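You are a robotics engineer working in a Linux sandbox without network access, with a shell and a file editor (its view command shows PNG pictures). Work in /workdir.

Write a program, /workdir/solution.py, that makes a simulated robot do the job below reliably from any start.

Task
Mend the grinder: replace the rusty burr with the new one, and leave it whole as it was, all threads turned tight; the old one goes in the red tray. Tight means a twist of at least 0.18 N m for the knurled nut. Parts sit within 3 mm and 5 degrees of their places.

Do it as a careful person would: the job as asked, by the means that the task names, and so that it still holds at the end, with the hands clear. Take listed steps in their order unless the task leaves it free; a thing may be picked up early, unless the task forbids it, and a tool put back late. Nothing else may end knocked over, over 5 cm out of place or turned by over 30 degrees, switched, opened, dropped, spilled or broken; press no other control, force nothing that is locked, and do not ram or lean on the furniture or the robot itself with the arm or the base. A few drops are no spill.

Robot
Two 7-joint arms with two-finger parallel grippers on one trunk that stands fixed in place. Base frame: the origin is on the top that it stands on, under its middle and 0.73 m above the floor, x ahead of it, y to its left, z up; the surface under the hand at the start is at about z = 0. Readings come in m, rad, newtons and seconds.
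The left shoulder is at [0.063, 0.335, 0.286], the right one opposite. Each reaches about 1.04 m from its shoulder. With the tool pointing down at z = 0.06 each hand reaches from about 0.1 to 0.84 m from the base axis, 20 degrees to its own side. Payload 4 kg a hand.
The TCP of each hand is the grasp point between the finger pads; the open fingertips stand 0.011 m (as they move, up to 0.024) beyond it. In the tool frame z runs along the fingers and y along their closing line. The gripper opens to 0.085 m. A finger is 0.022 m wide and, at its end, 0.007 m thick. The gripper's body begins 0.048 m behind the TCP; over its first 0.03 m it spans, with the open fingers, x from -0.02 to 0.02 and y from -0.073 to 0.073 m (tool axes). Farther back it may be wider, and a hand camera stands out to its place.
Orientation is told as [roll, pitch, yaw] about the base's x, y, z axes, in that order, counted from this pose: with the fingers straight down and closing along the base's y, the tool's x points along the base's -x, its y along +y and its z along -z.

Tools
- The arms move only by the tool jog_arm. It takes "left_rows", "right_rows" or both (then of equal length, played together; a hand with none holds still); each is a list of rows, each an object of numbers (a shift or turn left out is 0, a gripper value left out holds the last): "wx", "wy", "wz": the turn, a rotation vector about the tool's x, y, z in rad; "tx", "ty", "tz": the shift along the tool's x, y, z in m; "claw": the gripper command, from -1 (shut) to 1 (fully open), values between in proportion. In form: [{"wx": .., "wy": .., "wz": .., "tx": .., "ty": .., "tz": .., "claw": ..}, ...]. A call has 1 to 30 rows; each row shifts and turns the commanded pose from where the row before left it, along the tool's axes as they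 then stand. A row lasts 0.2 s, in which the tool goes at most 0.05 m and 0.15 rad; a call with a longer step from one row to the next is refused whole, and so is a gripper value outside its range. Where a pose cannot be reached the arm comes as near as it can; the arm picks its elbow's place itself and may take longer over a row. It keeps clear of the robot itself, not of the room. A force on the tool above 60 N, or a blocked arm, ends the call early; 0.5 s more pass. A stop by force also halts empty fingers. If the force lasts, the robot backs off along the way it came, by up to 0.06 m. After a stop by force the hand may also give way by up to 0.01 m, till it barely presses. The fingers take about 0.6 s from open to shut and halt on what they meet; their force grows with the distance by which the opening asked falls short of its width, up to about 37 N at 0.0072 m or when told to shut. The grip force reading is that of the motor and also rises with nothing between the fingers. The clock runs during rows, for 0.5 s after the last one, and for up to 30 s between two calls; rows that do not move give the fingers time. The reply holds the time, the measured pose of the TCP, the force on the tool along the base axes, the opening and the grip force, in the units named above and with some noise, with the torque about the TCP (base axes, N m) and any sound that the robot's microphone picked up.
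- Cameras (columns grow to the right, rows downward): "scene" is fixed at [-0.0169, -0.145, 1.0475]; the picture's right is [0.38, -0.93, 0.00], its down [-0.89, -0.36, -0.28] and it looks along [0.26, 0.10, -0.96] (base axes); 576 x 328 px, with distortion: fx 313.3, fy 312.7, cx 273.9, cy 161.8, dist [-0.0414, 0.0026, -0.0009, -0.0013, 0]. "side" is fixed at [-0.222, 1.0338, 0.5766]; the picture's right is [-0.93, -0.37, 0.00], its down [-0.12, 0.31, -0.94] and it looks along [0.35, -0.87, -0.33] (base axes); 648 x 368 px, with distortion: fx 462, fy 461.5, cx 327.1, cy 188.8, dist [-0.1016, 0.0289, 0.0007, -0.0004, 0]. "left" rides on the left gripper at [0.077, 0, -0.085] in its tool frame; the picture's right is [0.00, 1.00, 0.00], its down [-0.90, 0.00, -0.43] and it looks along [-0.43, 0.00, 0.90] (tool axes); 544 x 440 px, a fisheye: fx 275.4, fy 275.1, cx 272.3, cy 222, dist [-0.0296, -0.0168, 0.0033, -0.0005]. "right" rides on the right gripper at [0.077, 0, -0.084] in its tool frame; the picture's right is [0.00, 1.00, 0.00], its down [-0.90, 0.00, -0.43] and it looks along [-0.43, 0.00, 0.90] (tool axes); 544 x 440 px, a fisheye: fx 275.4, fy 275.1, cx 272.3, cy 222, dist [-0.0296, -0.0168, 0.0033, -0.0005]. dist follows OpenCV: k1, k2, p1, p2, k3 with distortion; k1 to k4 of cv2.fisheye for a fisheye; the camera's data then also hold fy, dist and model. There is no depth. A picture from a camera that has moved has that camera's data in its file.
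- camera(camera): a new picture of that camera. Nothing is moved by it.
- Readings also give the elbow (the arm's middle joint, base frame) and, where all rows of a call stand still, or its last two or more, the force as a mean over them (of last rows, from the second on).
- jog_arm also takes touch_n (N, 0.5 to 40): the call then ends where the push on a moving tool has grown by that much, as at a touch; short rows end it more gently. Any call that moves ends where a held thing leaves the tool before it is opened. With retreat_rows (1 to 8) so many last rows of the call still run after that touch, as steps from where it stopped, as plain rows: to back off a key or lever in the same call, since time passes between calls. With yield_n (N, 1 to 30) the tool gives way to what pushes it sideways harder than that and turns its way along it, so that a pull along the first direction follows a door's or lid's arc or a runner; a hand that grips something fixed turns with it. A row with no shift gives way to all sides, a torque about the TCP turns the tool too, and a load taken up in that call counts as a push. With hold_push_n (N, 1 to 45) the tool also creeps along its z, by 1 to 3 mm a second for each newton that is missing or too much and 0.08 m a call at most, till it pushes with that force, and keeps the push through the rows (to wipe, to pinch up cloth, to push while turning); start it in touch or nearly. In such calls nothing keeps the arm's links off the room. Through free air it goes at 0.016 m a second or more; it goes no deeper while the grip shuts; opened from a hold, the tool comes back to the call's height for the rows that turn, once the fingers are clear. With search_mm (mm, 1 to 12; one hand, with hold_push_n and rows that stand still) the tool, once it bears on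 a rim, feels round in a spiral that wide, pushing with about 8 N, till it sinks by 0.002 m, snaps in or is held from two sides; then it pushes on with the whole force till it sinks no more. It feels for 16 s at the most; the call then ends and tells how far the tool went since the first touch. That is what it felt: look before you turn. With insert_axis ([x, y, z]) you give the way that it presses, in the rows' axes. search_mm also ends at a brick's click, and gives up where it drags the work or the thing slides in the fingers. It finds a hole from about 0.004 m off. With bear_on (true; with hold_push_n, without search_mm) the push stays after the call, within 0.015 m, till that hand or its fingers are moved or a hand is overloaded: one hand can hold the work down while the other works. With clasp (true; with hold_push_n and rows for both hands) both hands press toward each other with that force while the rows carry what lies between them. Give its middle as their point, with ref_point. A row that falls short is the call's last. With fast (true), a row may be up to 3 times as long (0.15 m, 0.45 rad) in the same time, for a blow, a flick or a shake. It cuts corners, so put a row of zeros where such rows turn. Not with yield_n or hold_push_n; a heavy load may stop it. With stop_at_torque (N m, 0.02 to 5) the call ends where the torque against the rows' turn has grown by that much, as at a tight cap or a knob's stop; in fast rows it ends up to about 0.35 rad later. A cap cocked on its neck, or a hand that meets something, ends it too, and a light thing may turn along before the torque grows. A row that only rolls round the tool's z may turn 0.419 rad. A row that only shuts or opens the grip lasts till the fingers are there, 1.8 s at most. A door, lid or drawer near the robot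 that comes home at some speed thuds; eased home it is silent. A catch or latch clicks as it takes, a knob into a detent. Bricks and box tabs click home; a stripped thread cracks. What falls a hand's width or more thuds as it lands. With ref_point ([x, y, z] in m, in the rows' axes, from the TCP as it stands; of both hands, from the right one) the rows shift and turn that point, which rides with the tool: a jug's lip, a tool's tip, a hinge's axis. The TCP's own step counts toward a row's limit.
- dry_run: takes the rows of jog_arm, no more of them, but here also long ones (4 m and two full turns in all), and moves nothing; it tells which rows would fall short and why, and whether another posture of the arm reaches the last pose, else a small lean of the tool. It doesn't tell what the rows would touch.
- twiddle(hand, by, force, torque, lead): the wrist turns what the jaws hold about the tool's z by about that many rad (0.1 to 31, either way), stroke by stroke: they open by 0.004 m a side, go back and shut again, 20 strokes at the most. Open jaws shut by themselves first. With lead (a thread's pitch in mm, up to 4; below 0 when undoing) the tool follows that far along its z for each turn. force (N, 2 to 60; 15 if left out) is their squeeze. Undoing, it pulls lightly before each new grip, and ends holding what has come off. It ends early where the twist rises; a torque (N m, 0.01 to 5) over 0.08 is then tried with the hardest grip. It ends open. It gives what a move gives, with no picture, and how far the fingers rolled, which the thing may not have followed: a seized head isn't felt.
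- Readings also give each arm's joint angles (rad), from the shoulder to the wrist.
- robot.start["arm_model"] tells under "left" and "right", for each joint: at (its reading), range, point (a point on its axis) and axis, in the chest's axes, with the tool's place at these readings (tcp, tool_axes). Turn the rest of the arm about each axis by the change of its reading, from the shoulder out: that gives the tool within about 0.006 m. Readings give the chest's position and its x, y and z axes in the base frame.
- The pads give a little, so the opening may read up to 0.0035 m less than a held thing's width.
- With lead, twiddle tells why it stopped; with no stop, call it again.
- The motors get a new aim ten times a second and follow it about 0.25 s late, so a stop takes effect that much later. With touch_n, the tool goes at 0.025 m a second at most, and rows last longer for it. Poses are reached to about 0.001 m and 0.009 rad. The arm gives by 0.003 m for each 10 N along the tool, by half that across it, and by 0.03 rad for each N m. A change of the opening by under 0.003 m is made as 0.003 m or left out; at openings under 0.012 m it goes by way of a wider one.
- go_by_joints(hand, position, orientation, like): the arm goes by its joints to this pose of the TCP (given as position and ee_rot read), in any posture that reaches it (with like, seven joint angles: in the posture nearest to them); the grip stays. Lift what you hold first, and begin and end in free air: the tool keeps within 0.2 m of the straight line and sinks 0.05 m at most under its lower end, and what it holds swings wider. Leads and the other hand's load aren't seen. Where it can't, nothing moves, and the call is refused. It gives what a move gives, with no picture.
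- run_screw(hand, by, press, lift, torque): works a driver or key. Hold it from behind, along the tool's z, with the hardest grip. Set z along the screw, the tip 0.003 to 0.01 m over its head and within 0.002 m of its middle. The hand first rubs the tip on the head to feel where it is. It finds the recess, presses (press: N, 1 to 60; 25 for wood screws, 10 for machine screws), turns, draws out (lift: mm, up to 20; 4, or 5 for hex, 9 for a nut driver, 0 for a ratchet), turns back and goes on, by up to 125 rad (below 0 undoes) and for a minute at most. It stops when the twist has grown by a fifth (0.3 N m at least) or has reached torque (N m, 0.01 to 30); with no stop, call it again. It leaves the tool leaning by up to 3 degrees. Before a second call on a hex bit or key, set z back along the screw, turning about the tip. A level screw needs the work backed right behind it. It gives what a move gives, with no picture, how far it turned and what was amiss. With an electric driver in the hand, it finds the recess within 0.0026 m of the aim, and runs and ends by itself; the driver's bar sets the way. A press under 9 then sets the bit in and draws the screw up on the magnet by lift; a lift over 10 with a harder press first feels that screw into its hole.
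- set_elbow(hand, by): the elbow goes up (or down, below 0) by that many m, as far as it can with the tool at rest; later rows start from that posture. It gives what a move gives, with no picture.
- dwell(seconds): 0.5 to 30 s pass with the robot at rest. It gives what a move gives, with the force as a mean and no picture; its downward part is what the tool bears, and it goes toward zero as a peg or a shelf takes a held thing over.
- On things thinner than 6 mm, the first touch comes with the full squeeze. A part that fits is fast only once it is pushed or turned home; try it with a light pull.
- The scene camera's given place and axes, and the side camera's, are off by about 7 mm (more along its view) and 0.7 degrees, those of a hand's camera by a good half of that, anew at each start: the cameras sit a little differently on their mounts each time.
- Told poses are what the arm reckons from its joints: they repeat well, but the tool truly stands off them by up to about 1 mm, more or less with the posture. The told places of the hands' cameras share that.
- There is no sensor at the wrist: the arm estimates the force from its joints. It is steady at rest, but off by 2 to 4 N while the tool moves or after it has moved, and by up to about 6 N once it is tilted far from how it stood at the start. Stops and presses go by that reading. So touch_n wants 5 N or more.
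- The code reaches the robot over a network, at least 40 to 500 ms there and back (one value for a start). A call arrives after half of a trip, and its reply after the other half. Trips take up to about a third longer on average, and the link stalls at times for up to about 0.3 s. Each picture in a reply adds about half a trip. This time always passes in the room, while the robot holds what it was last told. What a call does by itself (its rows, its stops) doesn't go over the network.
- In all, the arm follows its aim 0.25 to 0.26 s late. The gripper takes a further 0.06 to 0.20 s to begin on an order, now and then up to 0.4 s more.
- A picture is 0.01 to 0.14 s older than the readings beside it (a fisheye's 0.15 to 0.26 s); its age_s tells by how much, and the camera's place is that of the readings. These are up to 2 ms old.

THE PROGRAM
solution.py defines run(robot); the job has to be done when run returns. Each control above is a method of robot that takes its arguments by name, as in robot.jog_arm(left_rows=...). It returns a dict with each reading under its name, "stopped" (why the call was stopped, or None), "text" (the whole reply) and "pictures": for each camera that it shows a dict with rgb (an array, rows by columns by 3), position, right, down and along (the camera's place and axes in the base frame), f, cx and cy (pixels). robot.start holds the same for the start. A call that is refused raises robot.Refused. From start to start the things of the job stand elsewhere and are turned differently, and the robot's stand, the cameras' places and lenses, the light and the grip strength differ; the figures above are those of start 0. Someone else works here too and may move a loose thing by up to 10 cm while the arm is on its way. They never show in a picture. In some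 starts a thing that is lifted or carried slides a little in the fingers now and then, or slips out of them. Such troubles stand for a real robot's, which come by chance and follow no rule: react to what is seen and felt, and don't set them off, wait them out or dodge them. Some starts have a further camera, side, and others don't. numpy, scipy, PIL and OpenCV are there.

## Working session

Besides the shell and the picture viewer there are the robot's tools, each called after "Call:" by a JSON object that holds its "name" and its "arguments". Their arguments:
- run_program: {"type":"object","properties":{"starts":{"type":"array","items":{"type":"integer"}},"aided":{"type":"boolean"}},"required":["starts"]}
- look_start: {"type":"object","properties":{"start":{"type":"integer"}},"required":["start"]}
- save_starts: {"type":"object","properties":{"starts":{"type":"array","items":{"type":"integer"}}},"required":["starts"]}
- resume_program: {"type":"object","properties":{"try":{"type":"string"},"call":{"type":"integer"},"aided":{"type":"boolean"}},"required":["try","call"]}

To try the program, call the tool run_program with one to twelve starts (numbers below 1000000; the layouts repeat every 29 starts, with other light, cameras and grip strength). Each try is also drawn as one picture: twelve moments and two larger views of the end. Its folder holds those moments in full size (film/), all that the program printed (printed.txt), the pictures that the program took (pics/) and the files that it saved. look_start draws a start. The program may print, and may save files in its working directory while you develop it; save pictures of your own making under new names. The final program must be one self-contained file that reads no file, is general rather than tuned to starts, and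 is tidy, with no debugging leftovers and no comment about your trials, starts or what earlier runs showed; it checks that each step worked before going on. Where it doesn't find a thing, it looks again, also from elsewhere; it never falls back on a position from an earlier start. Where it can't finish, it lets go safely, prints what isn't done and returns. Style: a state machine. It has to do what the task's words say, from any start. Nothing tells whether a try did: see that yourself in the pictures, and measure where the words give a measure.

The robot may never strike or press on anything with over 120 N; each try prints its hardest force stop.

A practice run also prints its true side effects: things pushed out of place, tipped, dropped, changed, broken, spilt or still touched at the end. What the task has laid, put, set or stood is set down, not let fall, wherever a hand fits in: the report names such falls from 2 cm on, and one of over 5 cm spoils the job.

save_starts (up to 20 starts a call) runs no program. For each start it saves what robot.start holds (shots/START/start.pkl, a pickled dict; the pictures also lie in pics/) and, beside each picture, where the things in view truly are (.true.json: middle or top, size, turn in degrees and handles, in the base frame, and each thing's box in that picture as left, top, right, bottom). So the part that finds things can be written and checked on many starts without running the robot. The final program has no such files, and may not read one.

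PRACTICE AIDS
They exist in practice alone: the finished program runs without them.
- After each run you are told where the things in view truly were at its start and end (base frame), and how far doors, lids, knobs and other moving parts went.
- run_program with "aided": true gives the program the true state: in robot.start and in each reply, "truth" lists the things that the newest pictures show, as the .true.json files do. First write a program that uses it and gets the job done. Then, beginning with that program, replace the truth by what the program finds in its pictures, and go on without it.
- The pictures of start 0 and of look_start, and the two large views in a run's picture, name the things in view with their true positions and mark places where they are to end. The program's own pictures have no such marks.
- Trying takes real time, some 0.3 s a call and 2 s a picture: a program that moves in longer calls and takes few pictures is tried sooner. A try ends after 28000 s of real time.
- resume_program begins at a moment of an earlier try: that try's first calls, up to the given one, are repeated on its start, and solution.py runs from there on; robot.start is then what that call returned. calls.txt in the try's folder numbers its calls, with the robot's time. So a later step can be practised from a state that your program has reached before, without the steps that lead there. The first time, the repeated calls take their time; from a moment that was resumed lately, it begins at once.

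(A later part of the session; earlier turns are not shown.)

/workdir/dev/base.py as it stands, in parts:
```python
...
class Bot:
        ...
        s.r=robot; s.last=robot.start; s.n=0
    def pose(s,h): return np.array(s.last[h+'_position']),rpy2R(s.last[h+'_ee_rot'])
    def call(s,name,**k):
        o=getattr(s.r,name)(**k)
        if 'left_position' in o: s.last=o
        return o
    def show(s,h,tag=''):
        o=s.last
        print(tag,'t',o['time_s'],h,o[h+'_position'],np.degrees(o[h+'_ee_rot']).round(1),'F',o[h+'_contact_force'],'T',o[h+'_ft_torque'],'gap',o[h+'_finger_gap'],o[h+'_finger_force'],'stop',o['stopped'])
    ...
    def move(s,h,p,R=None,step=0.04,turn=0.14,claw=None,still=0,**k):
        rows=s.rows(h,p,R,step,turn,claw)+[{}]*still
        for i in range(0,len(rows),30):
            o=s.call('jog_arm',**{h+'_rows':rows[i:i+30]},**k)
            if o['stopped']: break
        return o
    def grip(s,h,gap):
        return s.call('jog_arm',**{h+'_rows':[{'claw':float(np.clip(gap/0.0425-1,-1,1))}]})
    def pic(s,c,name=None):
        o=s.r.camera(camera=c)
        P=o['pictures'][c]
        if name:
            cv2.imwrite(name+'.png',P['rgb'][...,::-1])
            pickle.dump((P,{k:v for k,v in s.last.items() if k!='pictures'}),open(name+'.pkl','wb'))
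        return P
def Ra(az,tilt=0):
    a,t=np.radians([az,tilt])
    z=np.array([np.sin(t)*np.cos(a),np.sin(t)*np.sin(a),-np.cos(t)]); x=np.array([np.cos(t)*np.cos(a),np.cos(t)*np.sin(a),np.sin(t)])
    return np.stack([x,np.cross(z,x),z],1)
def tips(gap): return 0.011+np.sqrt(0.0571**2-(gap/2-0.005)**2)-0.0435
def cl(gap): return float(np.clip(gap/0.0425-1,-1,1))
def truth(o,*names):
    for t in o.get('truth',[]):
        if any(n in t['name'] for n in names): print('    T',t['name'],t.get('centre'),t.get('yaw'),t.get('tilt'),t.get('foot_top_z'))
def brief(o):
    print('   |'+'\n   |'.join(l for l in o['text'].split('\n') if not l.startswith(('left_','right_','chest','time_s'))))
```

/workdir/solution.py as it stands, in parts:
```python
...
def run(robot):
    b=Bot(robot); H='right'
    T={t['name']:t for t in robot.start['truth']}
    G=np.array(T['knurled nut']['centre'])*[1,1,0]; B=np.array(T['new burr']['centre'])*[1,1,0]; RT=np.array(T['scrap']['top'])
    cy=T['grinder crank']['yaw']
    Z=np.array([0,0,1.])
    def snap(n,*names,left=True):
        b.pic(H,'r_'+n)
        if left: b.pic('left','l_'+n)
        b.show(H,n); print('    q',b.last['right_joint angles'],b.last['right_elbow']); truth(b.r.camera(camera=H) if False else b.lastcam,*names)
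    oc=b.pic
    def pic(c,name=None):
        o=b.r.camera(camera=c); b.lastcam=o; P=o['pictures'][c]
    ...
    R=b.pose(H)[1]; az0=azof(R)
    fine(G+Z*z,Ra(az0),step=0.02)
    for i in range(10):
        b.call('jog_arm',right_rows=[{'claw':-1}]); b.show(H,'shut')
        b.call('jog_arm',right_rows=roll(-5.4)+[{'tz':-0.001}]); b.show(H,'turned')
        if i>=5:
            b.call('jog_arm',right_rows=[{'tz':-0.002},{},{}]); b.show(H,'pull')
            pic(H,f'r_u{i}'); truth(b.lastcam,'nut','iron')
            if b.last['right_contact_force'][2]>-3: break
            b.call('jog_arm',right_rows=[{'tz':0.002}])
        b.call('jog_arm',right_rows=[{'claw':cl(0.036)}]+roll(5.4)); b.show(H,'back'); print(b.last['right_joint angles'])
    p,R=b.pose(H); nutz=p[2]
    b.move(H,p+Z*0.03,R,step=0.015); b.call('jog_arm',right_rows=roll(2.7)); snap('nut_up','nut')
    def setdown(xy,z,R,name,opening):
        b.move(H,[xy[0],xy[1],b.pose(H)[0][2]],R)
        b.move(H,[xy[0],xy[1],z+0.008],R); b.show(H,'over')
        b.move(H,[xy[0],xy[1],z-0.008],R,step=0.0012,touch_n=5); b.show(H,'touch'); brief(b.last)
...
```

View /tmp/m.png

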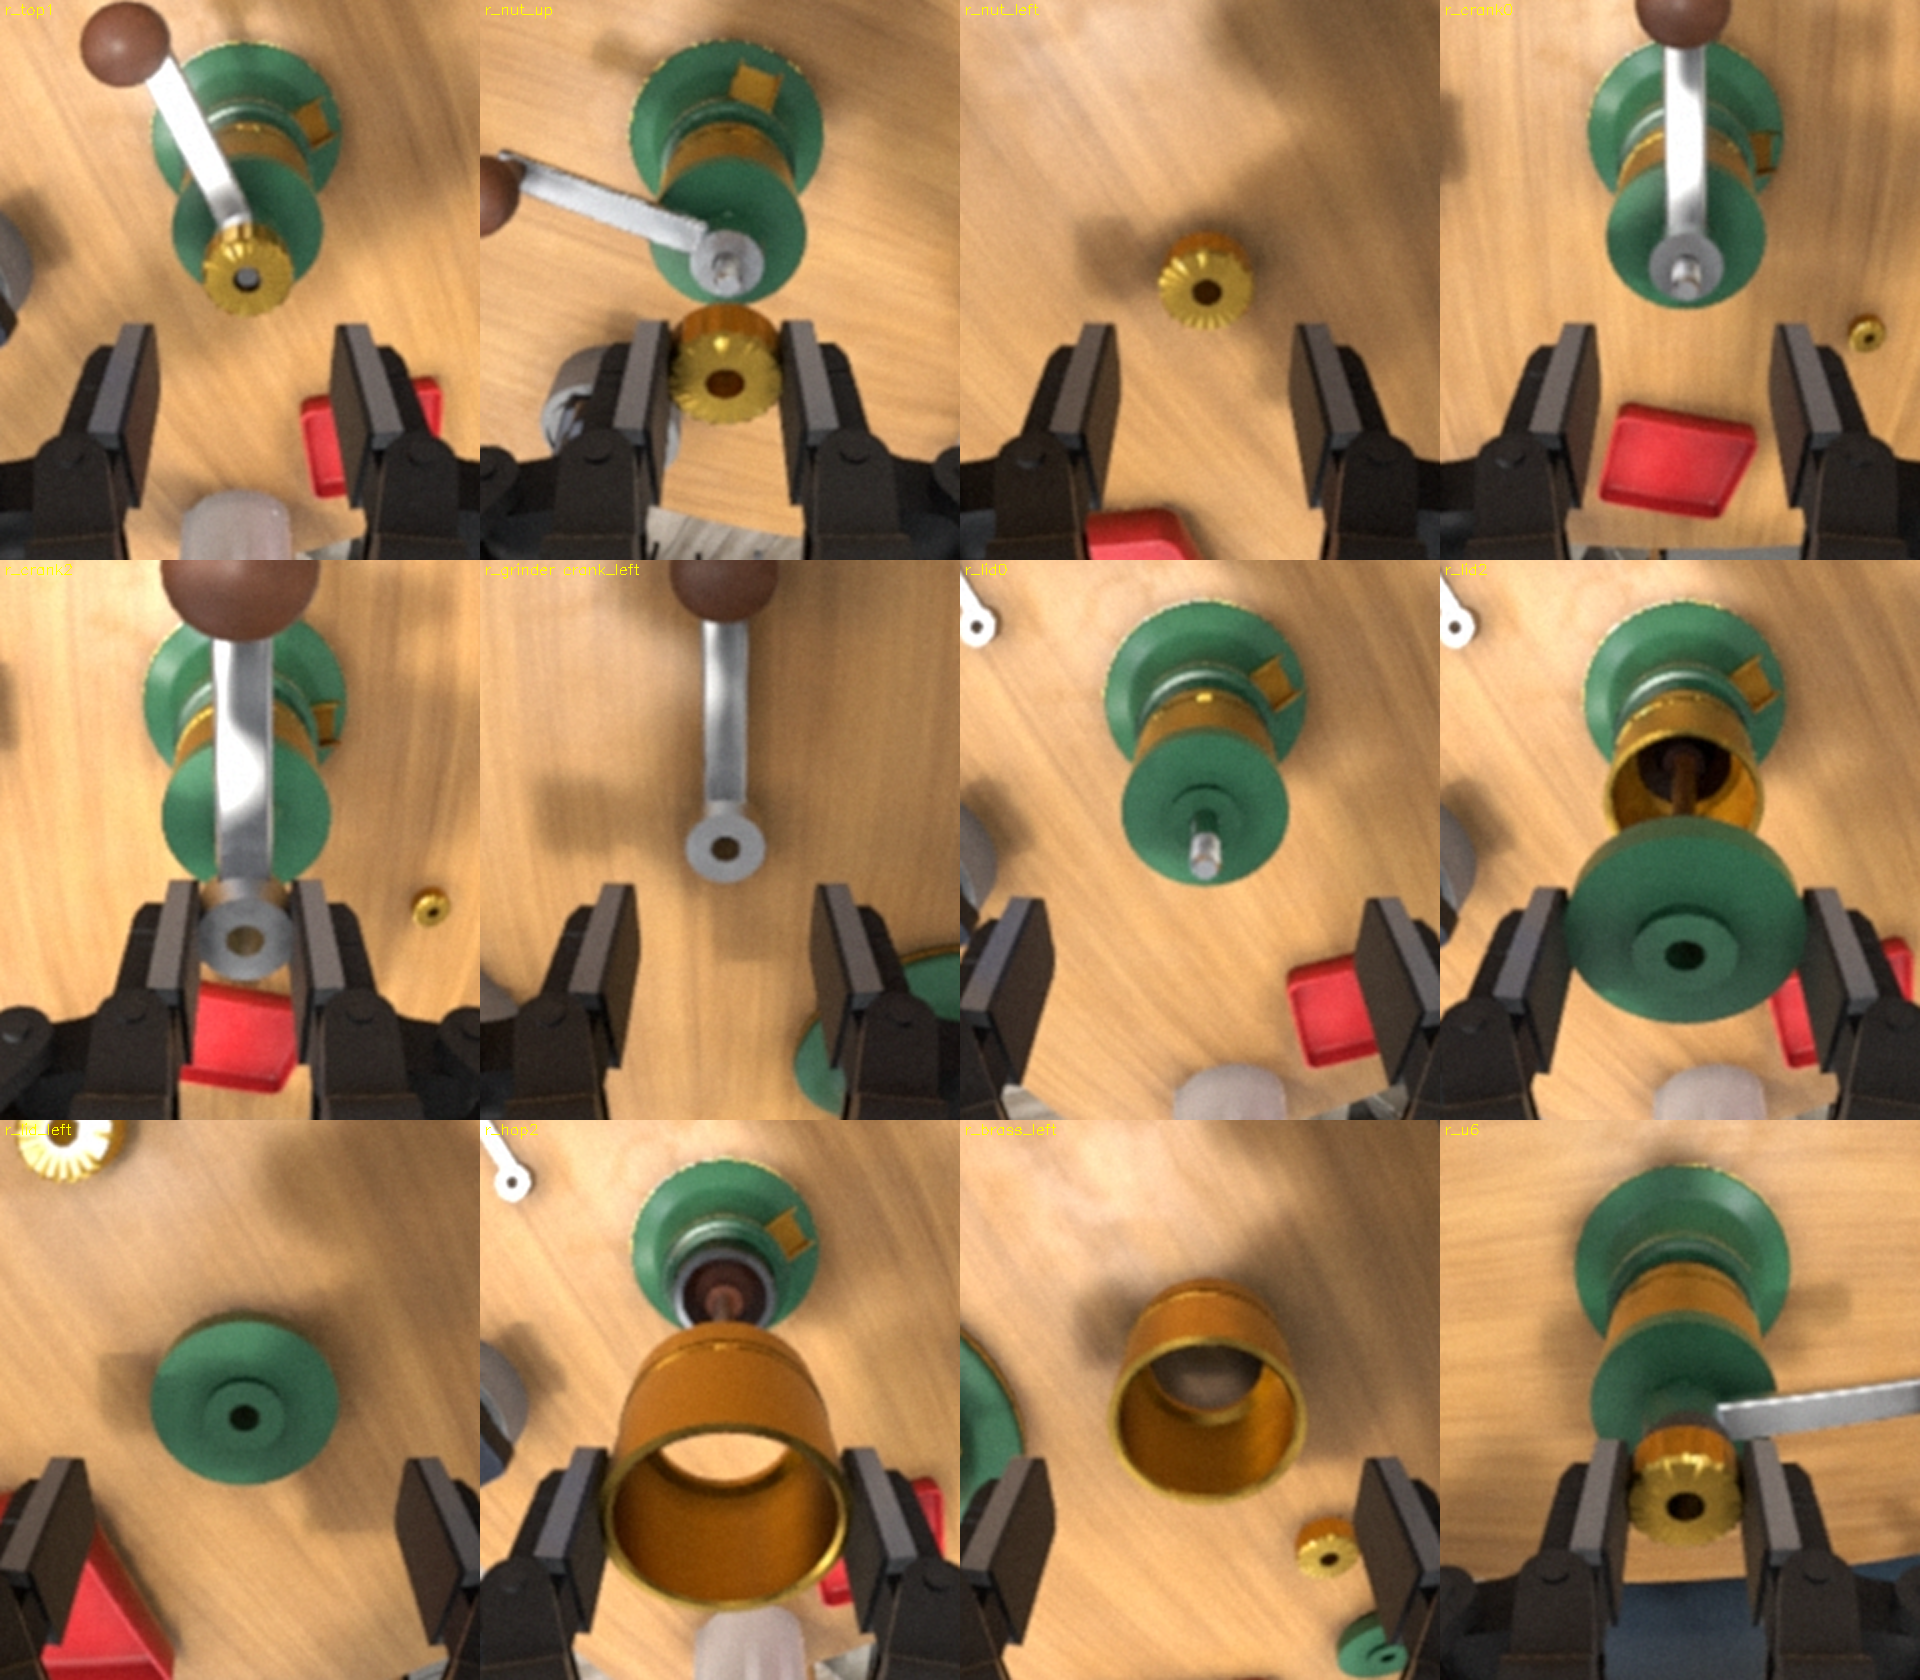

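```bash
cd /workdir; cat > dev/vis0.py <<'E'
import numpy as np, cv2, pickle
from scipy.spatial.transform import Rotation as Rot
from scipy.optimize import least_squares
from scipy.ndimage import map_coordinates
R0=np.diag([-1.,1,-1])
class View:
    def __init__(s,P,corr=np.zeros(6)):
        s.P=P; s.img=cv2.GaussianBlur(P['rgb'].astype(np.float32),(0,0),0.6); s.set(corr)
    def set(s,c):
        P=s.P; A=np.stack([P['right'],P['down'],P['along']],1)
        s.pos=P['position']+A@c[:3]; s.A=A@Rot.from_rotvec(c[3:]).as_matrix()
    def project(s,X):
        P=s.P; d=(X-s.pos)@s.A; k=P['dist']
        r=np.hypot(d[...,0],d[...,1])+1e-12; th=np.arctan2(r,d[...,2]); t2=th*th
        g=th*(1+t2*(k[0]+t2*(k[1]+t2*(k[2]+t2*k[3]))))/r
        return np.stack([d[...,0]*g*P['f']+P['cx'],d[...,1]*g*P['fy']+P['cy']],-1)
    def sample(s,px):
        sh=px.shape[:-1]; px=px.reshape(-1,2)
        return np.stack([map_coordinates(s.img[...,c],[px[:,1],px[:,0]],order=3,prefilter=False,mode='nearest') for c in range(3)],-1).reshape(*sh,3)
def circ(c,r,n=72):
    a=np.arange(n)*2*np.pi/n; u=np.stack([np.cos(a),np.sin(a),0*a],1)
    return c+r*u,u
def edges(v,c,r,reach):
    X,u=circ(c,r); p=v.project(X); t=v.project(X+1e-4*np.cross([0,0,1],u))-p; t/=np.linalg.norm(t,axis=1)[:,None]
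    n=np.stack([t[:,1],-t[:,0]],1); o=np.arange(-reach-.5,reach+.51,0.25)
    I=v.sample(p[:,None]+o[None,:,None]*n[:,None]); g=np.linalg.norm(I[:,4:]-I[:,:-4],axis=2); o=o[2:-2]
    k=g.argmax(1); ok=(k>0)&(k<len(o)-1)&(g.max(1)>6)
    return p+o[k][:,None]*n,n,ok
def load(f): return pickle.load(open(f,'rb'))[0]
E
cat > /tmp/cal.py <<'E'
import sys; sys.path.insert(0,'/workdir/dev')
from vis0 import *
D='/workdir/runs/007_start2/r_'
# circles: name:(object, r, z, free r, free z)
C={'foot':('G',0.056,0.002),'nuto':('G',0.013,0.18),'lid':('G',0.0265,0.146),'hubo':('G',0.0103,0.164),'ringo':('G',0.0226,0.094),'ringi':('G',0.019,0.094),'hopo':('G',0.0265,0.137),'recess':('G',0.0235,0.075),'tip':('G',0.003,0.177)}
use={'top0':['foot','nuto'],'top1':['foot','nuto','lid'],'nut_up':['foot','lid'],'crank0':['foot','lid'],'lid0':['foot','lid'],'hop0':['foot','hopo'],'ring0':['foot','ringo','ringi','tip'],'u6':['foot','lid'],'bare':['foot','recess','tip'],'bare1':['foot','recess','tip'],'burr0':['foot','recess','tip'],'hop2':['foot','ringo']}
V={k:View(load(D+k+'.pkl')) for k in use}
names=list(C); x=np.r_[np.zeros(6),0.215,-0.005,[C[n][1] for n in names],[C[n][2] for n in names]]; x0=x.copy()
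N=len(names)
sig=np.r_[[.004]*3,[.007]*3,.01,.01,[0.002]*N,[0.0003 if n in('nuto','ringo','ringi','hopo','tip') else 0.003 for n in names]]
for reach in [9,7,5,3,2,2,1.5]:
    obs=[]
    for k in use:
        V[k].set(x[:6])
        for n in use[k]:
            if reach>3 and n not in('foot','lid','nuto'): continue
            i=names.index(n); obs.append((k,i,*edges(V[k],np.r_[x[6:8],x[8+N+i]],x[8+i],reach)))
    def res(x,parts=False):
        for v in V.values(): v.set(x[:6])
        r=[(((V[k].project(circ(np.r_[x[6:8],x[8+N+i]],x[8+i])[0])-q)*n).sum(1))[ok] for k,i,q,n,ok in obs]
        return r if parts else np.concatenate(r+[(x-x0)/sig*.5])
    x=least_squares(res,x,loss='cauchy',f_scale=max(0.4,reach/4),x_scale=sig).x
    print(reach,(x[:3]*1e3).round(2),np.degrees(x[3:6]).round(2),x[6:8].round(4))
for i,n in enumerate(names): print(n,x[8+i].round(4),x[8+N+i].round(4))
for o,r in zip(obs,res(x,True)): print(o[0],names[o[1]],len(r),np.median(r).round(2),np.median(abs(r)).round(2),end=' | ')
np.save('/tmp/corr2.npy',x[:6])
E
python3 /tmp/cal.py
```

```text
9 [-0.69 -0.62  4.53] [ 0.31 -0.17 -0.32] [ 0.2152 -0.0059]
7 [-1.15 -2.17  4.76] [ 0.04 -0.07 -0.32] [ 0.2153 -0.0059]
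5 [-1.09 -2.04  5.4 ] [ 0.04 -0.07 -0.32] [ 0.2154 -0.0057]
3 [-0.93 -1.37  5.08] [ 0.16 -0.1  -0.38] [ 0.2154 -0.0056]
2 [-0.94 -1.13  5.26] [ 0.21 -0.09 -0.36] [ 0.2154 -0.0056]
2 [-0.92 -1.25  5.26] [ 0.19 -0.09 -0.36] [ 0.2154 -0.0056]
1.5 [-0.93 -1.18  5.29] [ 0.21 -0.09 -0.35] [ 0.2154 -0.0056]
foot 0.055 0.0097
nuto 0.0129 0.1799
lid 0.026 0.1467
hubo 0.0103 0.164
ringo 0.0222 0.092
ringi 0.0185 0.094
hopo 0.0259 0.1378
recess 0.0249 0.0708
tip 0.0036 0.1689
top0 foot 47 0.01 0.47 | top0 nuto 49 -0.54 0.56 | top1 foot 54 -0.02 0.49 | top1 nuto 63 0.3 0.49 | top1 lid 48 0.05 0.29 | nut_up foot 58 -0.03 0.23 | nut_up lid 54 0.01 0.25 | crank0 foot 49 0.02 0.24 | crank0 lid 63 -0.01 0.24 | lid0 foot 46 -0.27 0.78 | lid0 lid 65 0.24 0.28 | hop0 foot 57 -0.04 0.28 | hop0 hopo 28 0.01 0.26 | ring0 foot 72 0.01 0.26 | ring0 ringo 72 -0.05 0.2 | ring0 ringi 72 0.0 0.23 | ring0 tip 72 -0.04 0.31 | u6 foot 52 0.02 0.22 | u6 lid 44 -0.18 0.2 | bare foot 49 -0.01 0.23 | bare recess 72 -0.0 0.24 | bare tip 53 -0.3 0.69 | bare1 foot 53 0.0 0.25 | bare1 recess 56 0.0 0.04 | bare1 tip 72 -0.02 0.03 | burr0 foot 49 0.01 0.24 | burr0 recess 72 -0.02 0.27 | burr0 tip 33 0.41 0.71 | hop2 foot 65 -0.03 0.26 | hop2 ringo 61 0.24 0.34 | 
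```

```bash
cd /workdir; cat > dev/e6.py <<'E'
CORR=np.array(CORRV)
Z=np.array([0,0,1.])
def azof(R): return np.degrees(np.arctan2(R[1,0],R[0,0]))
def run(robot):
    b=Bot(robot); H='right'
    cmd=list(b.pose(H)); meas=b.pose
    b.pose=lambda h: tuple(cmd) if h==H else meas(h)
    def go(p,R=None,**k):
        R=cmd[1] if R is None else R
        p0=cmd[0].copy(); p=np.array(p,float)
        o=b.move(H,p,R,**k); m=meas(H)
        if o['stopped']:
            d=(p-p0)/np.linalg.norm(p-p0); cmd[0]=p0+d*((m[0]-p0)@d)
        else: cmd[0]=p
        cmd[1]=R
        print('      go',p.round(4),'err',((m[0]-cmd[0])*1000).round(1),np.degrees(Rot.from_matrix(m[1]@R.T).as_rotvec()).round(2),'F',o['right_contact_force'],'STOP' if o['stopped'] else '')
        return o
    def sync(): cmd[:]=meas(H)
    def pic(name,*names,c=H):
        o=b.r.camera(camera=c); P=o['pictures'][c]
        cv2.imwrite(c[0]+'_'+name+'.png',P['rgb'][...,::-1]); pickle.dump((P,{k:v for k,v in b.last.items() if k!='pictures'},o.get('truth')),open(c[0]+'_'+name+'.pkl','wb'))
        truth(o,*names); return View(P,CORR)
    def locate(v,c,circles,reaches=(6,4,2.5,2)):
        c=np.array(c,float)
        for reach in reaches:
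            obs=[(r,h,*edges(v,c+Z*h,r,reach)) for r,h in circles if r/0.12*275>reach*1.3]
            f=lambda x: np.concatenate([(((v.project(circ(np.r_[x,c[2]+h],r)[0])-q)*n).sum(1))[ok] for r,h,q,n,ok in obs])
            c[:2]=least_squares(f,c[:2],loss='cauchy',f_scale=max(.5,reach/3),x_scale=1e-3).x
        return c
    G=np.array([0.2154,-0.0056,0]); RG=Ra(120,42)
    #      name, truth name, foot, az, gap, corner height over foot, circles, seat z, catch z, offsets
    jobs=[('burr','new burr',[0.204,0.248,0.004],70,0.015,0.022,[(0.0075,0.03),(0.0043,0.03)],0.07,0.177,[3,2,1.2]),
          ('ring','ring',[0.341,0.077,0],90,0.045,0.009,[(0.0222,0.023),(0.0185,0.024)],0.07,0.076,[3,2,1.2]),
          ('hopper','brass',[0.339,-0.04,0],110,0.053,0.025,[(0.026,0.05),(0.0235,0.05)],0.087,0.094,[3,2,1.2]),
          ('lid','lid',[0.3396,-0.229,0],150,0.053,0.0075,[(0.026,0.0155),(0.0043,0.019)],0.131,0.177,[3,2,1.2]),
          ('crank','grinder crank',[0.1303,0.0999,0],120,0.0207,0.005,[(0.0103,0.014),(0.0043,0.014)],0.150,0.177,[3,2,1.2])]
    go([0.2,0.0,0.26],RG)
    b.move('left',[0.36,0.22,0.33],Ra(237,20))
    for name,tn,foot,az,gap,hc,circles,seat,catch,offs in jobs:
        print('=====',name)
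        R=Ra(az,42); f=np.array([np.cos(np.radians(az)),np.sin(np.radians(az)),0]); foot=np.array(foot,float)
        off=-(0.669*tips(gap)-0.0082)*f+Z*(hc+0.0074+0.743*tips(gap))
        go((foot+off)*[1,1,0]+Z*0.24,R,claw=cl(gap+0.022),still=1); pic(name+'_hi')
        go(foot+off+Z*0.05,still=1); v=pic(name+'_over',tn); foot=locate(v,foot,circles); print('  found',foot.round(4))
        go(foot+off,step=0.02); b.grip(H,0); b.show(H); pic(name+'_grip')
        go(foot+off+Z*0.03,step=0.015,still=1); v=pic(name+'_up',tn); p,Rm=meas(H); c=locate(v,p-off,circles); print('  inhand',((c-p+off)*1000).round(1))
        loc=Rm.T@(c-p)
        go(cmd[0]*[1,1,0]+Z*(0.21+off[2]))
        go(G-RG@loc+Z*0.21,RG)
        if name=='burr': b.move('left',G+[0.10,0.155,0.19],Ra(237,55))
        go(G-RG@loc+Z*0.185,RG,still=1)
        v=pic(name+'_above',tn); p,Rm=meas(H); c=locate(v,p+Rm@loc,circles,(3,2,2)); loc=Rm.T@(c-p); print('  part at',c.round(4))
        fg=np.array([-.5,.866,0])
        for i,d in enumerate(offs+[0]):
            T=G-RG@loc+fg*d*1e-3*(-1)**i
            go(T+Z*(catch+0.006),step=0.02)
            o=go(T+Z*(max(catch-0.010,seat-0.004)),step=0.001,touch_n=5)
            p,Rm=meas(H); print('  OFFSET',d,'foot',((p+Rm@loc-G)*1000).round(1),o['stopped'] is not None)
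            v=pic(f'{name}_try{i}',tn,'iron'); pic(f'{name}_try{i}',c='left')
            if d: go(T+Z*(catch+0.006),step=0.005)
        if catch>0.17:
            o=go(T+Z*(seat+0.004),step=0.004,touch_n=6)
            o=go(T+Z*(seat-0.004),step=0.001,touch_n=5)
        p,Rm=meas(H); print('  SEAT',((p+Rm@loc-G)*1000).round(1))
        b.grip(H,gap+0.02); pic(name+'_rel',tn,'iron')
        go(cmd[0]*[1,1,0]+Z*0.215,step=0.03,still=1); pic(name+'_done',tn,'iron'); pic(name+'_done',c='left')
        go(cmd[0]*[1,1,0]+Z*0.25)
    print('===== nut')
    foot=np.array([0.34,-0.14,0]); circles=[(0.0129,0.016),(0.0042,0.016)]
    go(foot+Z*0.24,Ra(130,42),claw=cl(0.045),still=1); pic('nut_hi')
    go(foot+Z*0.08,Ra(130,42),still=1); v=pic('nut_top'); print(locate(v,foot,circles))
    go(foot+Z*0.08,Ra(40),still=1); v=pic('nut_over','nut'); foot=locate(v,foot,circles); print(foot)
    off=Z*(0.004+tips(0.026)); go(foot+off,step=0.02); b.grip(H,0)
    go(foot+off+Z*0.03,step=0.015,still=1); v=pic('nut_up','nut'); p,Rm=meas(H); c=locate(v,p-off,circles); print('  inhand',((c-p+off)*1000).round(1)); loc=Rm.T@(c-p)
    go(foot+Z*0.24); RN=Ra(130); go(G-RN@loc+Z*0.21,RN); print(b.last['right_joint angles'])
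    for i,d in enumerate([3,2,1.2,0]):
        T=G-RN@loc+RN[:,0]*d*1e-3*(-1)**i
        go(T+Z*0.183,step=0.02)
        o=go(T+Z*0.167,step=0.001,touch_n=5)
        p,Rm=meas(H); print('  OFFSET',d,'foot',((p+Rm@loc-G)*1000).round(1),o['stopped'] is not None)
        v=pic(f'nut_try{i}','nut','iron'); pic(f'nut_try{i}',c='left')
        if d: go(T+Z*0.183,step=0.005)
    def roll(a):
        n=int(np.ceil(abs(a)/0.41)); return [{'wz':a/n}]*n
    for i in range(9):
        a=b.last['right_joint angles'][6]+2.6
        o=b.call('jog_arm',right_rows=roll(a),hold_push_n=5,stop_at_torque=0.15); b.show(H,'turned'); brief(o); pic(f'nut_s{i}','nut','iron','grinder crank')
        if o['stopped']: break
        b.call('jog_arm',right_rows=[{'claw':cl(0.036)}]+roll(-5.2)); b.call('jog_arm',right_rows=[{'claw':-1}]); b.show(H,'shut')
    o=b.call('twiddle',hand=H,by=3,force=30,torque=0.3,lead=1.25); b.show(H); brief(o); pic('nut_tight','nut','iron','grinder crank')
    sync(); go(cmd[0]+Z*0.05)
E
(cat dev/base.py dev/vis0.py; python3 -c "import numpy as np; print('CORRV=',np.load('/tmp/corr2.npy').tolist())"; cat dev/e6.py) > solution.py; python3 -c "import solution"
```

```text
(no output)
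```

Call:
{"name": "resume_program", "arguments": {"try": "runs/007_start2", "call": 183, "aided": true}}

```text
start 2: the program ran to its end; ended at 478 s after 235 calls; force stops 0; side effects: none; picture: runs/008_start2/film.png
truly, at the start (base frame, m): iron spice grinder middle [0.215, -0.005, 0.089], turned 90.0 degrees; new burr middle [0.204, 0.248, 0.019], turned -75.0 degrees; ring burr middle [0.215, -0.005, 0.082], turned 90.0 degrees; brass hopper middle [0.215, -0.005, 0.112], turned 90.0 degrees; hopper lid middle [0.215, -0.005, 0.14], turned 90.0 degrees; grinder crank middle [0.215, 0.033, 0.17], turned 90.0 degrees; knurled nut middle [0.215, -0.005, 0.172], turned 90.0 degrees; scrap top [0.206, -0.269, 0.004], turned -104.0 degrees; grinder leaflet middle [0.557, -0.025, 0.303], turned -90.0 degrees; coffee mill drawer middle [0.59, 0.243, 0.214], slid to -0.0 (shut 0.0, open 0.07); coffee mill crank middle [0.648, 0.27, 0.358], turned to -0.0 degrees (shut 0.0, open 360.0); coffee mill middle [0.59, 0.27, 0.253], turned 0.0 degrees; red tray middle [0.206, -0.269, 0.011], turned -104.0 degrees; sponge middle [0.72, 0.17, 0.186], turned 170.0 degrees
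truly, at the end (base frame, m): iron spice grinder middle [0.215, -0.005, 0.089], turned 90.0 degrees; new burr middle [0.215, -0.006, 0.085], turned -37.0 degrees; ring burr middle [0.216, -0.006, 0.082], turned 90.0 degrees; brass hopper middle [0.225, -0.011, 0.114], turned 98.0 degrees; hopper lid middle [0.312, -0.308, 0.01], turned 92.0 degrees; grinder crank middle [0.132, 0.138, 0.02], turned 92.0 degrees; knurled nut middle [0.215, -0.005, 0.179], turned 169.0 degrees; rusty burr middle [0.198, -0.266, 0.019], turned 137.0 degrees; scrap top [0.206, -0.269, 0.004], turned -104.0 degrees; blue spares dish middle [0.204, 0.248, 0.006], turned -75.0 degrees; coffee mill drawer middle [0.59, 0.243, 0.214], slid to -0.0 (shut 0.0, open 0.07); grinder leaflet middle [0.557, -0.025, 0.303], turned -90.0 degrees; coffee mill middle [0.59, 0.27, 0.253], turned 0.0 degrees; red tray middle [0.206, -0.269, 0.011], turned -104.0 degrees; coffee mill crank middle [0.648, 0.27, 0.358], turned to -0.0 degrees (shut 0.0, open 360.0); sponge middle [0.72, 0.17, 0.186], turned 170.0 degrees
truly, parts that move: coffee mill drawer slides from 0 (shut) to 70 (open) mm: -0 at the start, -0 to -0 on the way, -0 at the end; coffee mill crank turns from 0 (shut) to 360 (open) degrees: -0 at the start, -0 to -0 on the way, -0 at the end; pepper mill crank turns from 0 (shut) to 360 (open) degrees: 0 at the start, 0 to 0 on the way, 0 at the end
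    T knurled nut [0.213, -0.001, 0.185] 9.0 1 [0.177, 0.194]
      go [ 0.2123 -0.003   0.211 ] err [-0.   1.9 -0.2] [ 0.    0.   -0.02] F [-0.2, 2.1, -1.0] 
      go [ 0.2155 -0.0068  0.211 ] err [0.3 2.2 0.4] [ 0.    0.   -0.02] F [-0.7, 2.5, -0.8] 
      go [ 0.2155 -0.0068  0.195 ] err [-0.5  1.5  0. ] [ 0.    0.   -0.02] F [-0.4, 1.3, 1.1] STOP
  OFFSET 2 foot [  0.7  -0.  171. ] True
    T iron spice grinder [0.215, -0.005, 0.089] 90.0 0 [0.0, 0.177]
    T knurled nut [0.215, -0.005, 0.179] 10.0 0 [0.171, 0.187]
      go [ 0.2155 -0.0068  0.211 ] err [-0.1  1.8  0.5] [ 0.07 -0.09 -0.02] F [0.4, 1.6, 0.7] 
      go [ 0.2135 -0.0043  0.211 ] err [0.2 1.4 0.2] [0.  0.  0.1] F [0.2, 1.3, 0.5] 
      go [ 0.2135 -0.0043  0.195 ] err [0.3 2.3 0. ] [ 0.    0.   -0.02] F [-1.9, 1.4, 1.8] STOP
  OFFSET 1.2 foot [ -0.5   3.3 176.7] True
    T iron spice grinder [0.215, -0.006, 0.089] 90.0 0 [0.0, 0.177]
    T knurled nut [0.214, -0.002, 0.185] 10.0 0 [0.177, 0.193]
      go [ 0.2135 -0.0043  0.211 ] err [0.2 1.8 0.2] [ 0.    0.   -0.02] F [-1.4, 1.3, -1.6] 
      go [ 0.2143 -0.0053  0.211 ] err [-0.4  1.8 -0. ] [ 0.    0.   -0.02] F [-1.2, 1.7, -1.0] 
      go [ 0.2143 -0.0053  0.195 ] err [0.4 1.5 0. ] [ 0.    0.   -0.02] F [-0.3, 0.3, 1.0] STOP
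  OFFSET 0 foot [  0.4   1.5 176.5] True
    T iron spice grinder [0.215, -0.006, 0.089] 90.0 0 [0.0, 0.177]
    T knurled nut [0.215, -0.004, 0.185] 10.0 0 [0.177, 0.193]
turned t 467.9 right [0.2148, -0.0036, 0.2044] [  0.   -0.3 -87.8] F [-0.2, 0.9, 0.9] T [-0.26, 0.11, 0.04] gap 0.0269 31.9 stop stopped in row 2 (right hand): the torque grew by the amount asked; the commanded pose is now the measured one
   |right joints allow a turn about the tool's z of: [4.363, -3.84]
   |stopped in row 2 (right hand): the torque grew by the amount asked; the commanded pose is now the measured one
    T iron spice grinder [0.215, -0.005, 0.089] 90.0 0 [0.0, 0.177]
    T grinder crank [0.132, 0.138, 0.02] 92.0 0 [0.0, 0.04]
    T knurled nut [0.215, -0.004, 0.185] -28.0 1 [0.177, 0.193]
 t 477.0 right [0.2137, -0.0041, 0.2041] [  0.    0.5 100.1] F [0.7, 0.1, 0.6] T [-0.07, 0.23, -0.05] gap 0.0408 0.1 stop None
   |fingers rolled: 3.002
   |strokes: 2
    T iron spice grinder [0.215, -0.005, 0.089] 90.0 0 [0.0, 0.177]
    T grinder crank [0.132, 0.138, 0.02] 92.0 0 [0.0, 0.04]
    T knurled nut [0.215, -0.005, 0.179] 169.0 0 [0.171, 0.187]
      go [ 0.2137 -0.0041  0.2541] err [ 0.1 -0.6  0.7] [0. 0. 0.] F [-1.1, 0.7, -0.5]
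```

```bash
cd /workdir; grep -v "^      go" runs/008*/printed.txt | cut -c1-170
```

```text
===== burr
    T new burr [0.204, 0.248, 0.019] -75.0 0 [0.004, 0.034]
  found [0.2043 0.2474 0.004 ]
 t 246.9 right [0.2029, 0.2398, 0.0516] [  -0.2   41.9 -110.1] F [-0.8, 0.6, 0.5] T [-0.13, -0.06, -0.08] gap 0.0156 32.7 stop None
    T new burr [0.205, 0.248, 0.05] -76.0 1 [0.034, 0.065]
  inhand [ 0.4 -0.9  0. ]
    T new burr [0.215, -0.005, 0.2] -26.0 1 [0.184, 0.215]
  part at [ 0.2156 -0.0057  0.1854]
  OFFSET 3 foot [ -0.8   3.  177.9] True
    T iron spice grinder [0.215, -0.005, 0.089] 90.0 0 [0.0, 0.177]
    T new burr [0.214, -0.003, 0.192] -27.0 2 [0.177, 0.208]
  OFFSET 2 foot [  1.3  -1.5 178.3] True
    T iron spice grinder [0.215, -0.005, 0.089] 90.0 0 [0.0, 0.177]
    T new burr [0.216, -0.007, 0.193] -27.0 2 [0.177, 0.208]
  OFFSET 1.2 foot [ -0.4   1.8 166.9] False
    T iron spice grinder [0.215, -0.005, 0.089] 90.0 0 [0.0, 0.177]
    T new burr [0.214, -0.004, 0.181] -34.0 3 [0.165, 0.197]
  OFFSET 0 foot [1.000e-01 8.000e-01 1.678e+02] False
    T iron spice grinder [0.215, -0.005, 0.089] 90.0 0 [0.0, 0.177]
    T new burr [0.215, -0.005, 0.182] -35.0 3 [0.166, 0.198]
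  SEAT [-0.1  0.9 71.2]
    T iron spice grinder [0.215, -0.005, 0.089] 90.0 0 [0.0, 0.177]
    T new burr [0.215, -0.005, 0.085] -37.0 0 [0.07, 0.1]
    T iron spice grinder [0.215, -0.005, 0.089] 90.0 0 [0.0, 0.177]
    T new burr [0.215, -0.005, 0.085] -37.0 0 [0.07, 0.1]
===== ring
    T ring burr [0.341, 0.077, 0.012] 61.0 0 [0.0, 0.024]
  found [0.3415 0.0769 0.    ]
 t 291.6 right [0.3414, 0.0712, 0.0327] [  0.   42.2 -90.1] F [-1.5, -0.1, 0.6] T [-0.29, -0.06, -0.28] gap 0.0452 32.8 stop None
    T ring burr [0.342, 0.077, 0.042] 61.0 0 [0.03, 0.054]
  inhand [ 0.5 -1.1  0. ]
    T ring burr [0.214, -0.004, 0.197] 91.0 0 [0.185, 0.209]
  part at [ 0.2151 -0.0049  0.1852]
  OFFSET 3 foot [-1.2  2.9 75.5] True
    T iron spice grinder [0.215, -0.005, 0.089] 90.0 0 [0.0, 0.177]
    T ring burr [0.214, -0.003, 0.088] 92.0 7 [0.072, 0.103]
  OFFSET 2 foot [ 0.3  0.1 80.4] True
    T iron spice grinder [0.215, -0.005, 0.089] 90.0 0 [0.0, 0.177]
    T ring burr [0.216, -0.006, 0.092] 92.0 6 [0.077, 0.107]
  OFFSET 1.2 foot [-0.5  2.3 74.3] True
    T iron spice grinder [0.215, -0.005, 0.089] 90.0 0 [0.0, 0.177]
    T ring burr [0.215, -0.003, 0.086] 92.0 6 [0.071, 0.101]
  OFFSET 0 foot [-0.5  1.9 72. ] True
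    T iron spice grinder [0.215, -0.005, 0.089] 90.0 0 [0.0, 0.177]
    T ring burr [0.215, -0.004, 0.084] 92.0 5 [0.069, 0.099]
  SEAT [-0.5  1.9 72. ]
    T iron spice grinder [0.215, -0.005, 0.089] 90.0 0 [0.0, 0.177]
    T ring burr [0.215, -0.004, 0.082] 92.0 0 [0.07, 0.094]
    T iron spice grinder [0.215, -0.005, 0.089] 90.0 0 [0.0, 0.177]
    T ring burr [0.215, -0.004, 0.082] 92.0 0 [0.07, 0.094]
===== hopper
    T brass hopper [0.339, -0.04, 0.025] 90.0 0 [0.0, 0.05]
  found [ 0.3388 -0.0412  0.    ]
 t 324.7 right [0.3401, -0.0444, 0.0473] [ -0.2  41.9 -70. ] F [-1.5, 0.6, -1.1] T [-0.2, -0.01, -0.12] gap 0.0527 32.3 stop None
    T brass hopper [0.339, -0.04, 0.055] 90.0 0 [0.03, 0.08]
  inhand [ 0.3 -1.4  0. ]
    T brass hopper [0.215, -0.003, 0.21] 100.0 0 [0.185, 0.235]
  part at [ 0.2149 -0.0037  0.1847]
  OFFSET 3 foot [-1.6  4.2 93.9] True
    T iron spice grinder [0.215, -0.005, 0.089] 90.0 0 [0.0, 0.177]
    T brass hopper [0.214, -0.001, 0.119] 100.0 0 [0.094, 0.144]
  OFFSET 2 foot [ 0.7 -0.5 86.9] True
    T iron spice grinder [0.215, -0.005, 0.089] 90.0 0 [0.0, 0.177]
    T brass hopper [0.216, -0.006, 0.112] 100.0 0 [0.087, 0.137]
  OFFSET 1.2 foot [ 0.2  1.5 91.7] True
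    T iron spice grinder [0.215, -0.005, 0.089] 90.0 0 [0.0, 0.177]
    T brass hopper [0.215, -0.004, 0.117] 100.0 1 [0.092, 0.142]
  OFFSET 0 foot [ 0.7  0.2 87.1] True
    T iron spice grinder [0.215, -0.005, 0.089] 90.0 0 [0.0, 0.177]
    T brass hopper [0.216, -0.005, 0.112] 100.0 0 [0.087, 0.138]
  SEAT [ 0.7  0.2 87.1]
    T iron spice grinder [0.215, -0.005, 0.089] 90.0 0 [0.0, 0.177]
    T brass hopper [0.216, -0.005, 0.112] 100.0 0 [0.087, 0.137]
    T iron spice grinder [0.215, -0.005, 0.089] 90.0 0 [0.0, 0.177]
    T brass hopper [0.216, -0.005, 0.112] 100.0 0 [0.087, 0.137]
===== lid
    T hopper lid [0.314, -0.302, 0.01] 92.0 0 [0.0, 0.019]
  found [ 0.3402 -0.2283  0.    ]
 t 360.8 right [0.3453, -0.2309, 0.0298] [ -0.2  42.1 -30.2] F [-1.0, -0.1, -1.2] T [0.1, 0.16, -0.1] gap 0.0 23.1 stop None
    T hopper lid [0.312, -0.308, 0.01] 92.0 0 [0.0, 0.019]
  inhand [1.  2.4 0. ]
    T hopper lid [0.312, -0.308, 0.01] 92.0 0 [0.0, 0.019]
  part at [ 0.2169 -0.0047  0.1848]
  OFFSET 3 foot [ -1.    4.3 170.1] True
    T iron spice grinder [0.215, -0.005, 0.089] 90.0 0 [0.0, 0.177]
    T hopper lid [0.312, -0.308, 0.01] 92.0 0 [0.0, 0.019]
  OFFSET 2 foot [  1.3  -0.6 172.5] True
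    T iron spice grinder [0.215, -0.005, 0.089] 90.0 0 [0.0, 0.177]
    T hopper lid [0.312, -0.308, 0.01] 92.0 0 [0.0, 0.019]
  OFFSET 1.2 foot [  0.2   2.3 172.6] True
    T iron spice grinder [0.215, -0.005, 0.089] 90.0 0 [0.0, 0.177]
    T hopper lid [0.312, -0.308, 0.01] 92.0 0 [0.0, 0.019]
  OFFSET 0 foot [  0.4   0.9 172.6] True
    T iron spice grinder [0.215, -0.005, 0.089] 90.0 0 [0.0, 0.177]
    T hopper lid [0.312, -0.308, 0.01] 92.0 0 [0.0, 0.019]
  SEAT [  0.5   0.8 172.6]
    T iron spice grinder [0.215, -0.005, 0.089] 90.0 0 [0.0, 0.177]
    T hopper lid [0.312, -0.308, 0.01] 92.0 0 [0.0, 0.019]
    T iron spice grinder [0.215, -0.005, 0.089] 90.0 0 [0.0, 0.177]
    T hopper lid [0.312, -0.308, 0.01] 92.0 0 [0.0, 0.019]
===== crank
    T grinder crank [0.13, 0.137, 0.02] 90.0 0 [0.0, 0.04]
  found [0.1308 0.0982 0.    ]
 t 399.0 right [0.1291, 0.097, 0.0399] [  3.   37.  -58.9] F [-16.3, 7.8, 21.9] T [-2.95, -2.97, -1.15] gap 0.0 26.6 stop None
    T grinder crank [0.132, 0.138, 0.02] 92.0 0 [0.0, 0.04]
  inhand [-1.3 -2.2  0. ]
    T grinder crank [0.132, 0.138, 0.02] 92.0 0 [0.0, 0.04]
  part at [ 0.2157 -0.0051  0.1851]
  OFFSET 3 foot [ -1.4   4.3 170. ] True
    T iron spice grinder [0.215, -0.005, 0.089] 90.0 0 [0.0, 0.177]
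    T grinder crank [0.132, 0.138, 0.02] 92.0 0 [0.0, 0.04]
  OFFSET 2 foot [  1.2   0.  172.4] True
    T iron spice grinder [0.215, -0.005, 0.089] 90.0 0 [0.0, 0.177]
    T grinder crank [0.132, 0.138, 0.02] 92.0 0 [0.0, 0.04]
  OFFSET 1.2 foot [ -1.    3.9 170.4] True
    T iron spice grinder [0.215, -0.005, 0.089] 90.0 0 [0.0, 0.177]
    T grinder crank [0.132, 0.138, 0.02] 92.0 0 [0.0, 0.04]
  OFFSET 0 foot [ -0.3   1.7 172.3] True
    T iron spice grinder [0.215, -0.005, 0.089] 90.0 0 [0.0, 0.177]
    T grinder crank [0.132, 0.138, 0.02] 92.0 0 [0.0, 0.04]
  SEAT [ -0.3   1.6 172.3]
    T iron spice grinder [0.215, -0.005, 0.089] 90.0 0 [0.0, 0.177]
    T grinder crank [0.132, 0.138, 0.02] 92.0 0 [0.0, 0.04]
    T iron spice grinder [0.215, -0.005, 0.089] 90.0 0 [0.0, 0.177]
    T grinder crank [0.132, 0.138, 0.02] 92.0 0 [0.0, 0.04]
===== nut
[ 0.34148236 -0.14108653  0.        ]
    T knurled nut [0.34, -0.14, 0.008] -84.0 0 [0.0, 0.016]
[ 0.34029462 -0.1403547   0.        ]
    T knurled nut [0.34, -0.138, 0.039] -84.0 1 [0.03, 0.047]
  inhand [-0.3 -1.2  0. ]
[0.908, 0.22, -0.267, 1.859, 0.066, 1.072, 1.073]
  OFFSET 3 foot [ -1.8   4.6 176.7] True
    T iron spice grinder [0.215, -0.005, 0.089] 90.0 0 [0.0, 0.177]
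    T knurled nut [0.213, -0.001, 0.185] 9.0 1 [0.177, 0.194]
  OFFSET 2 foot [  0.7  -0.  171. ] True
    T iron spice grinder [0.215, -0.005, 0.089] 90.0 0 [0.0, 0.177]
    T knurled nut [0.215, -0.005, 0.179] 10.0 0 [0.171, 0.187]
  OFFSET 1.2 foot [ -0.5   3.3 176.7] True
    T iron spice grinder [0.215, -0.006, 0.089] 90.0 0 [0.0, 0.177]
    T knurled nut [0.214, -0.002, 0.185] 10.0 0 [0.177, 0.193]
  OFFSET 0 foot [  0.4   1.5 176.5] True
    T iron spice grinder [0.215, -0.006, 0.089] 90.0 0 [0.0, 0.177]
    T knurled nut [0.215, -0.004, 0.185] 10.0 0 [0.177, 0.193]
turned t 467.9 right [0.2148, -0.0036, 0.2044] [  0.   -0.3 -87.8] F [-0.2, 0.9, 0.9] T [-0.26, 0.11, 0.04] gap 0.0269 31.9 stop stopped in row 2 (right hand): the torque
   |right joints allow a turn about the tool's z of: [4.363, -3.84]
   |stopped in row 2 (right hand): the torque grew by the amount asked; the commanded pose is now the measured one
    T iron spice grinder [0.215, -0.005, 0.089] 90.0 0 [0.0, 0.177]
    T grinder crank [0.132, 0.138, 0.02] 92.0 0 [0.0, 0.04]
    T knurled nut [0.215, -0.004, 0.185] -28.0 1 [0.177, 0.193]
 t 477.0 right [0.2137, -0.0041, 0.2041] [  0.    0.5 100.1] F [0.7, 0.1, 0.6] T [-0.07, 0.23, -0.05] gap 0.0408 0.1 stop None
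   |fingers rolled: 3.002
   |strokes: 2
    T iron spice grinder [0.215, -0.005, 0.089] 90.0 0 [0.0, 0.177]
    T grinder crank [0.132, 0.138, 0.02] 92.0 0 [0.0, 0.04]
    T knurled nut [0.215, -0.005, 0.179] 169.0 0 [0.171, 0.187]
```

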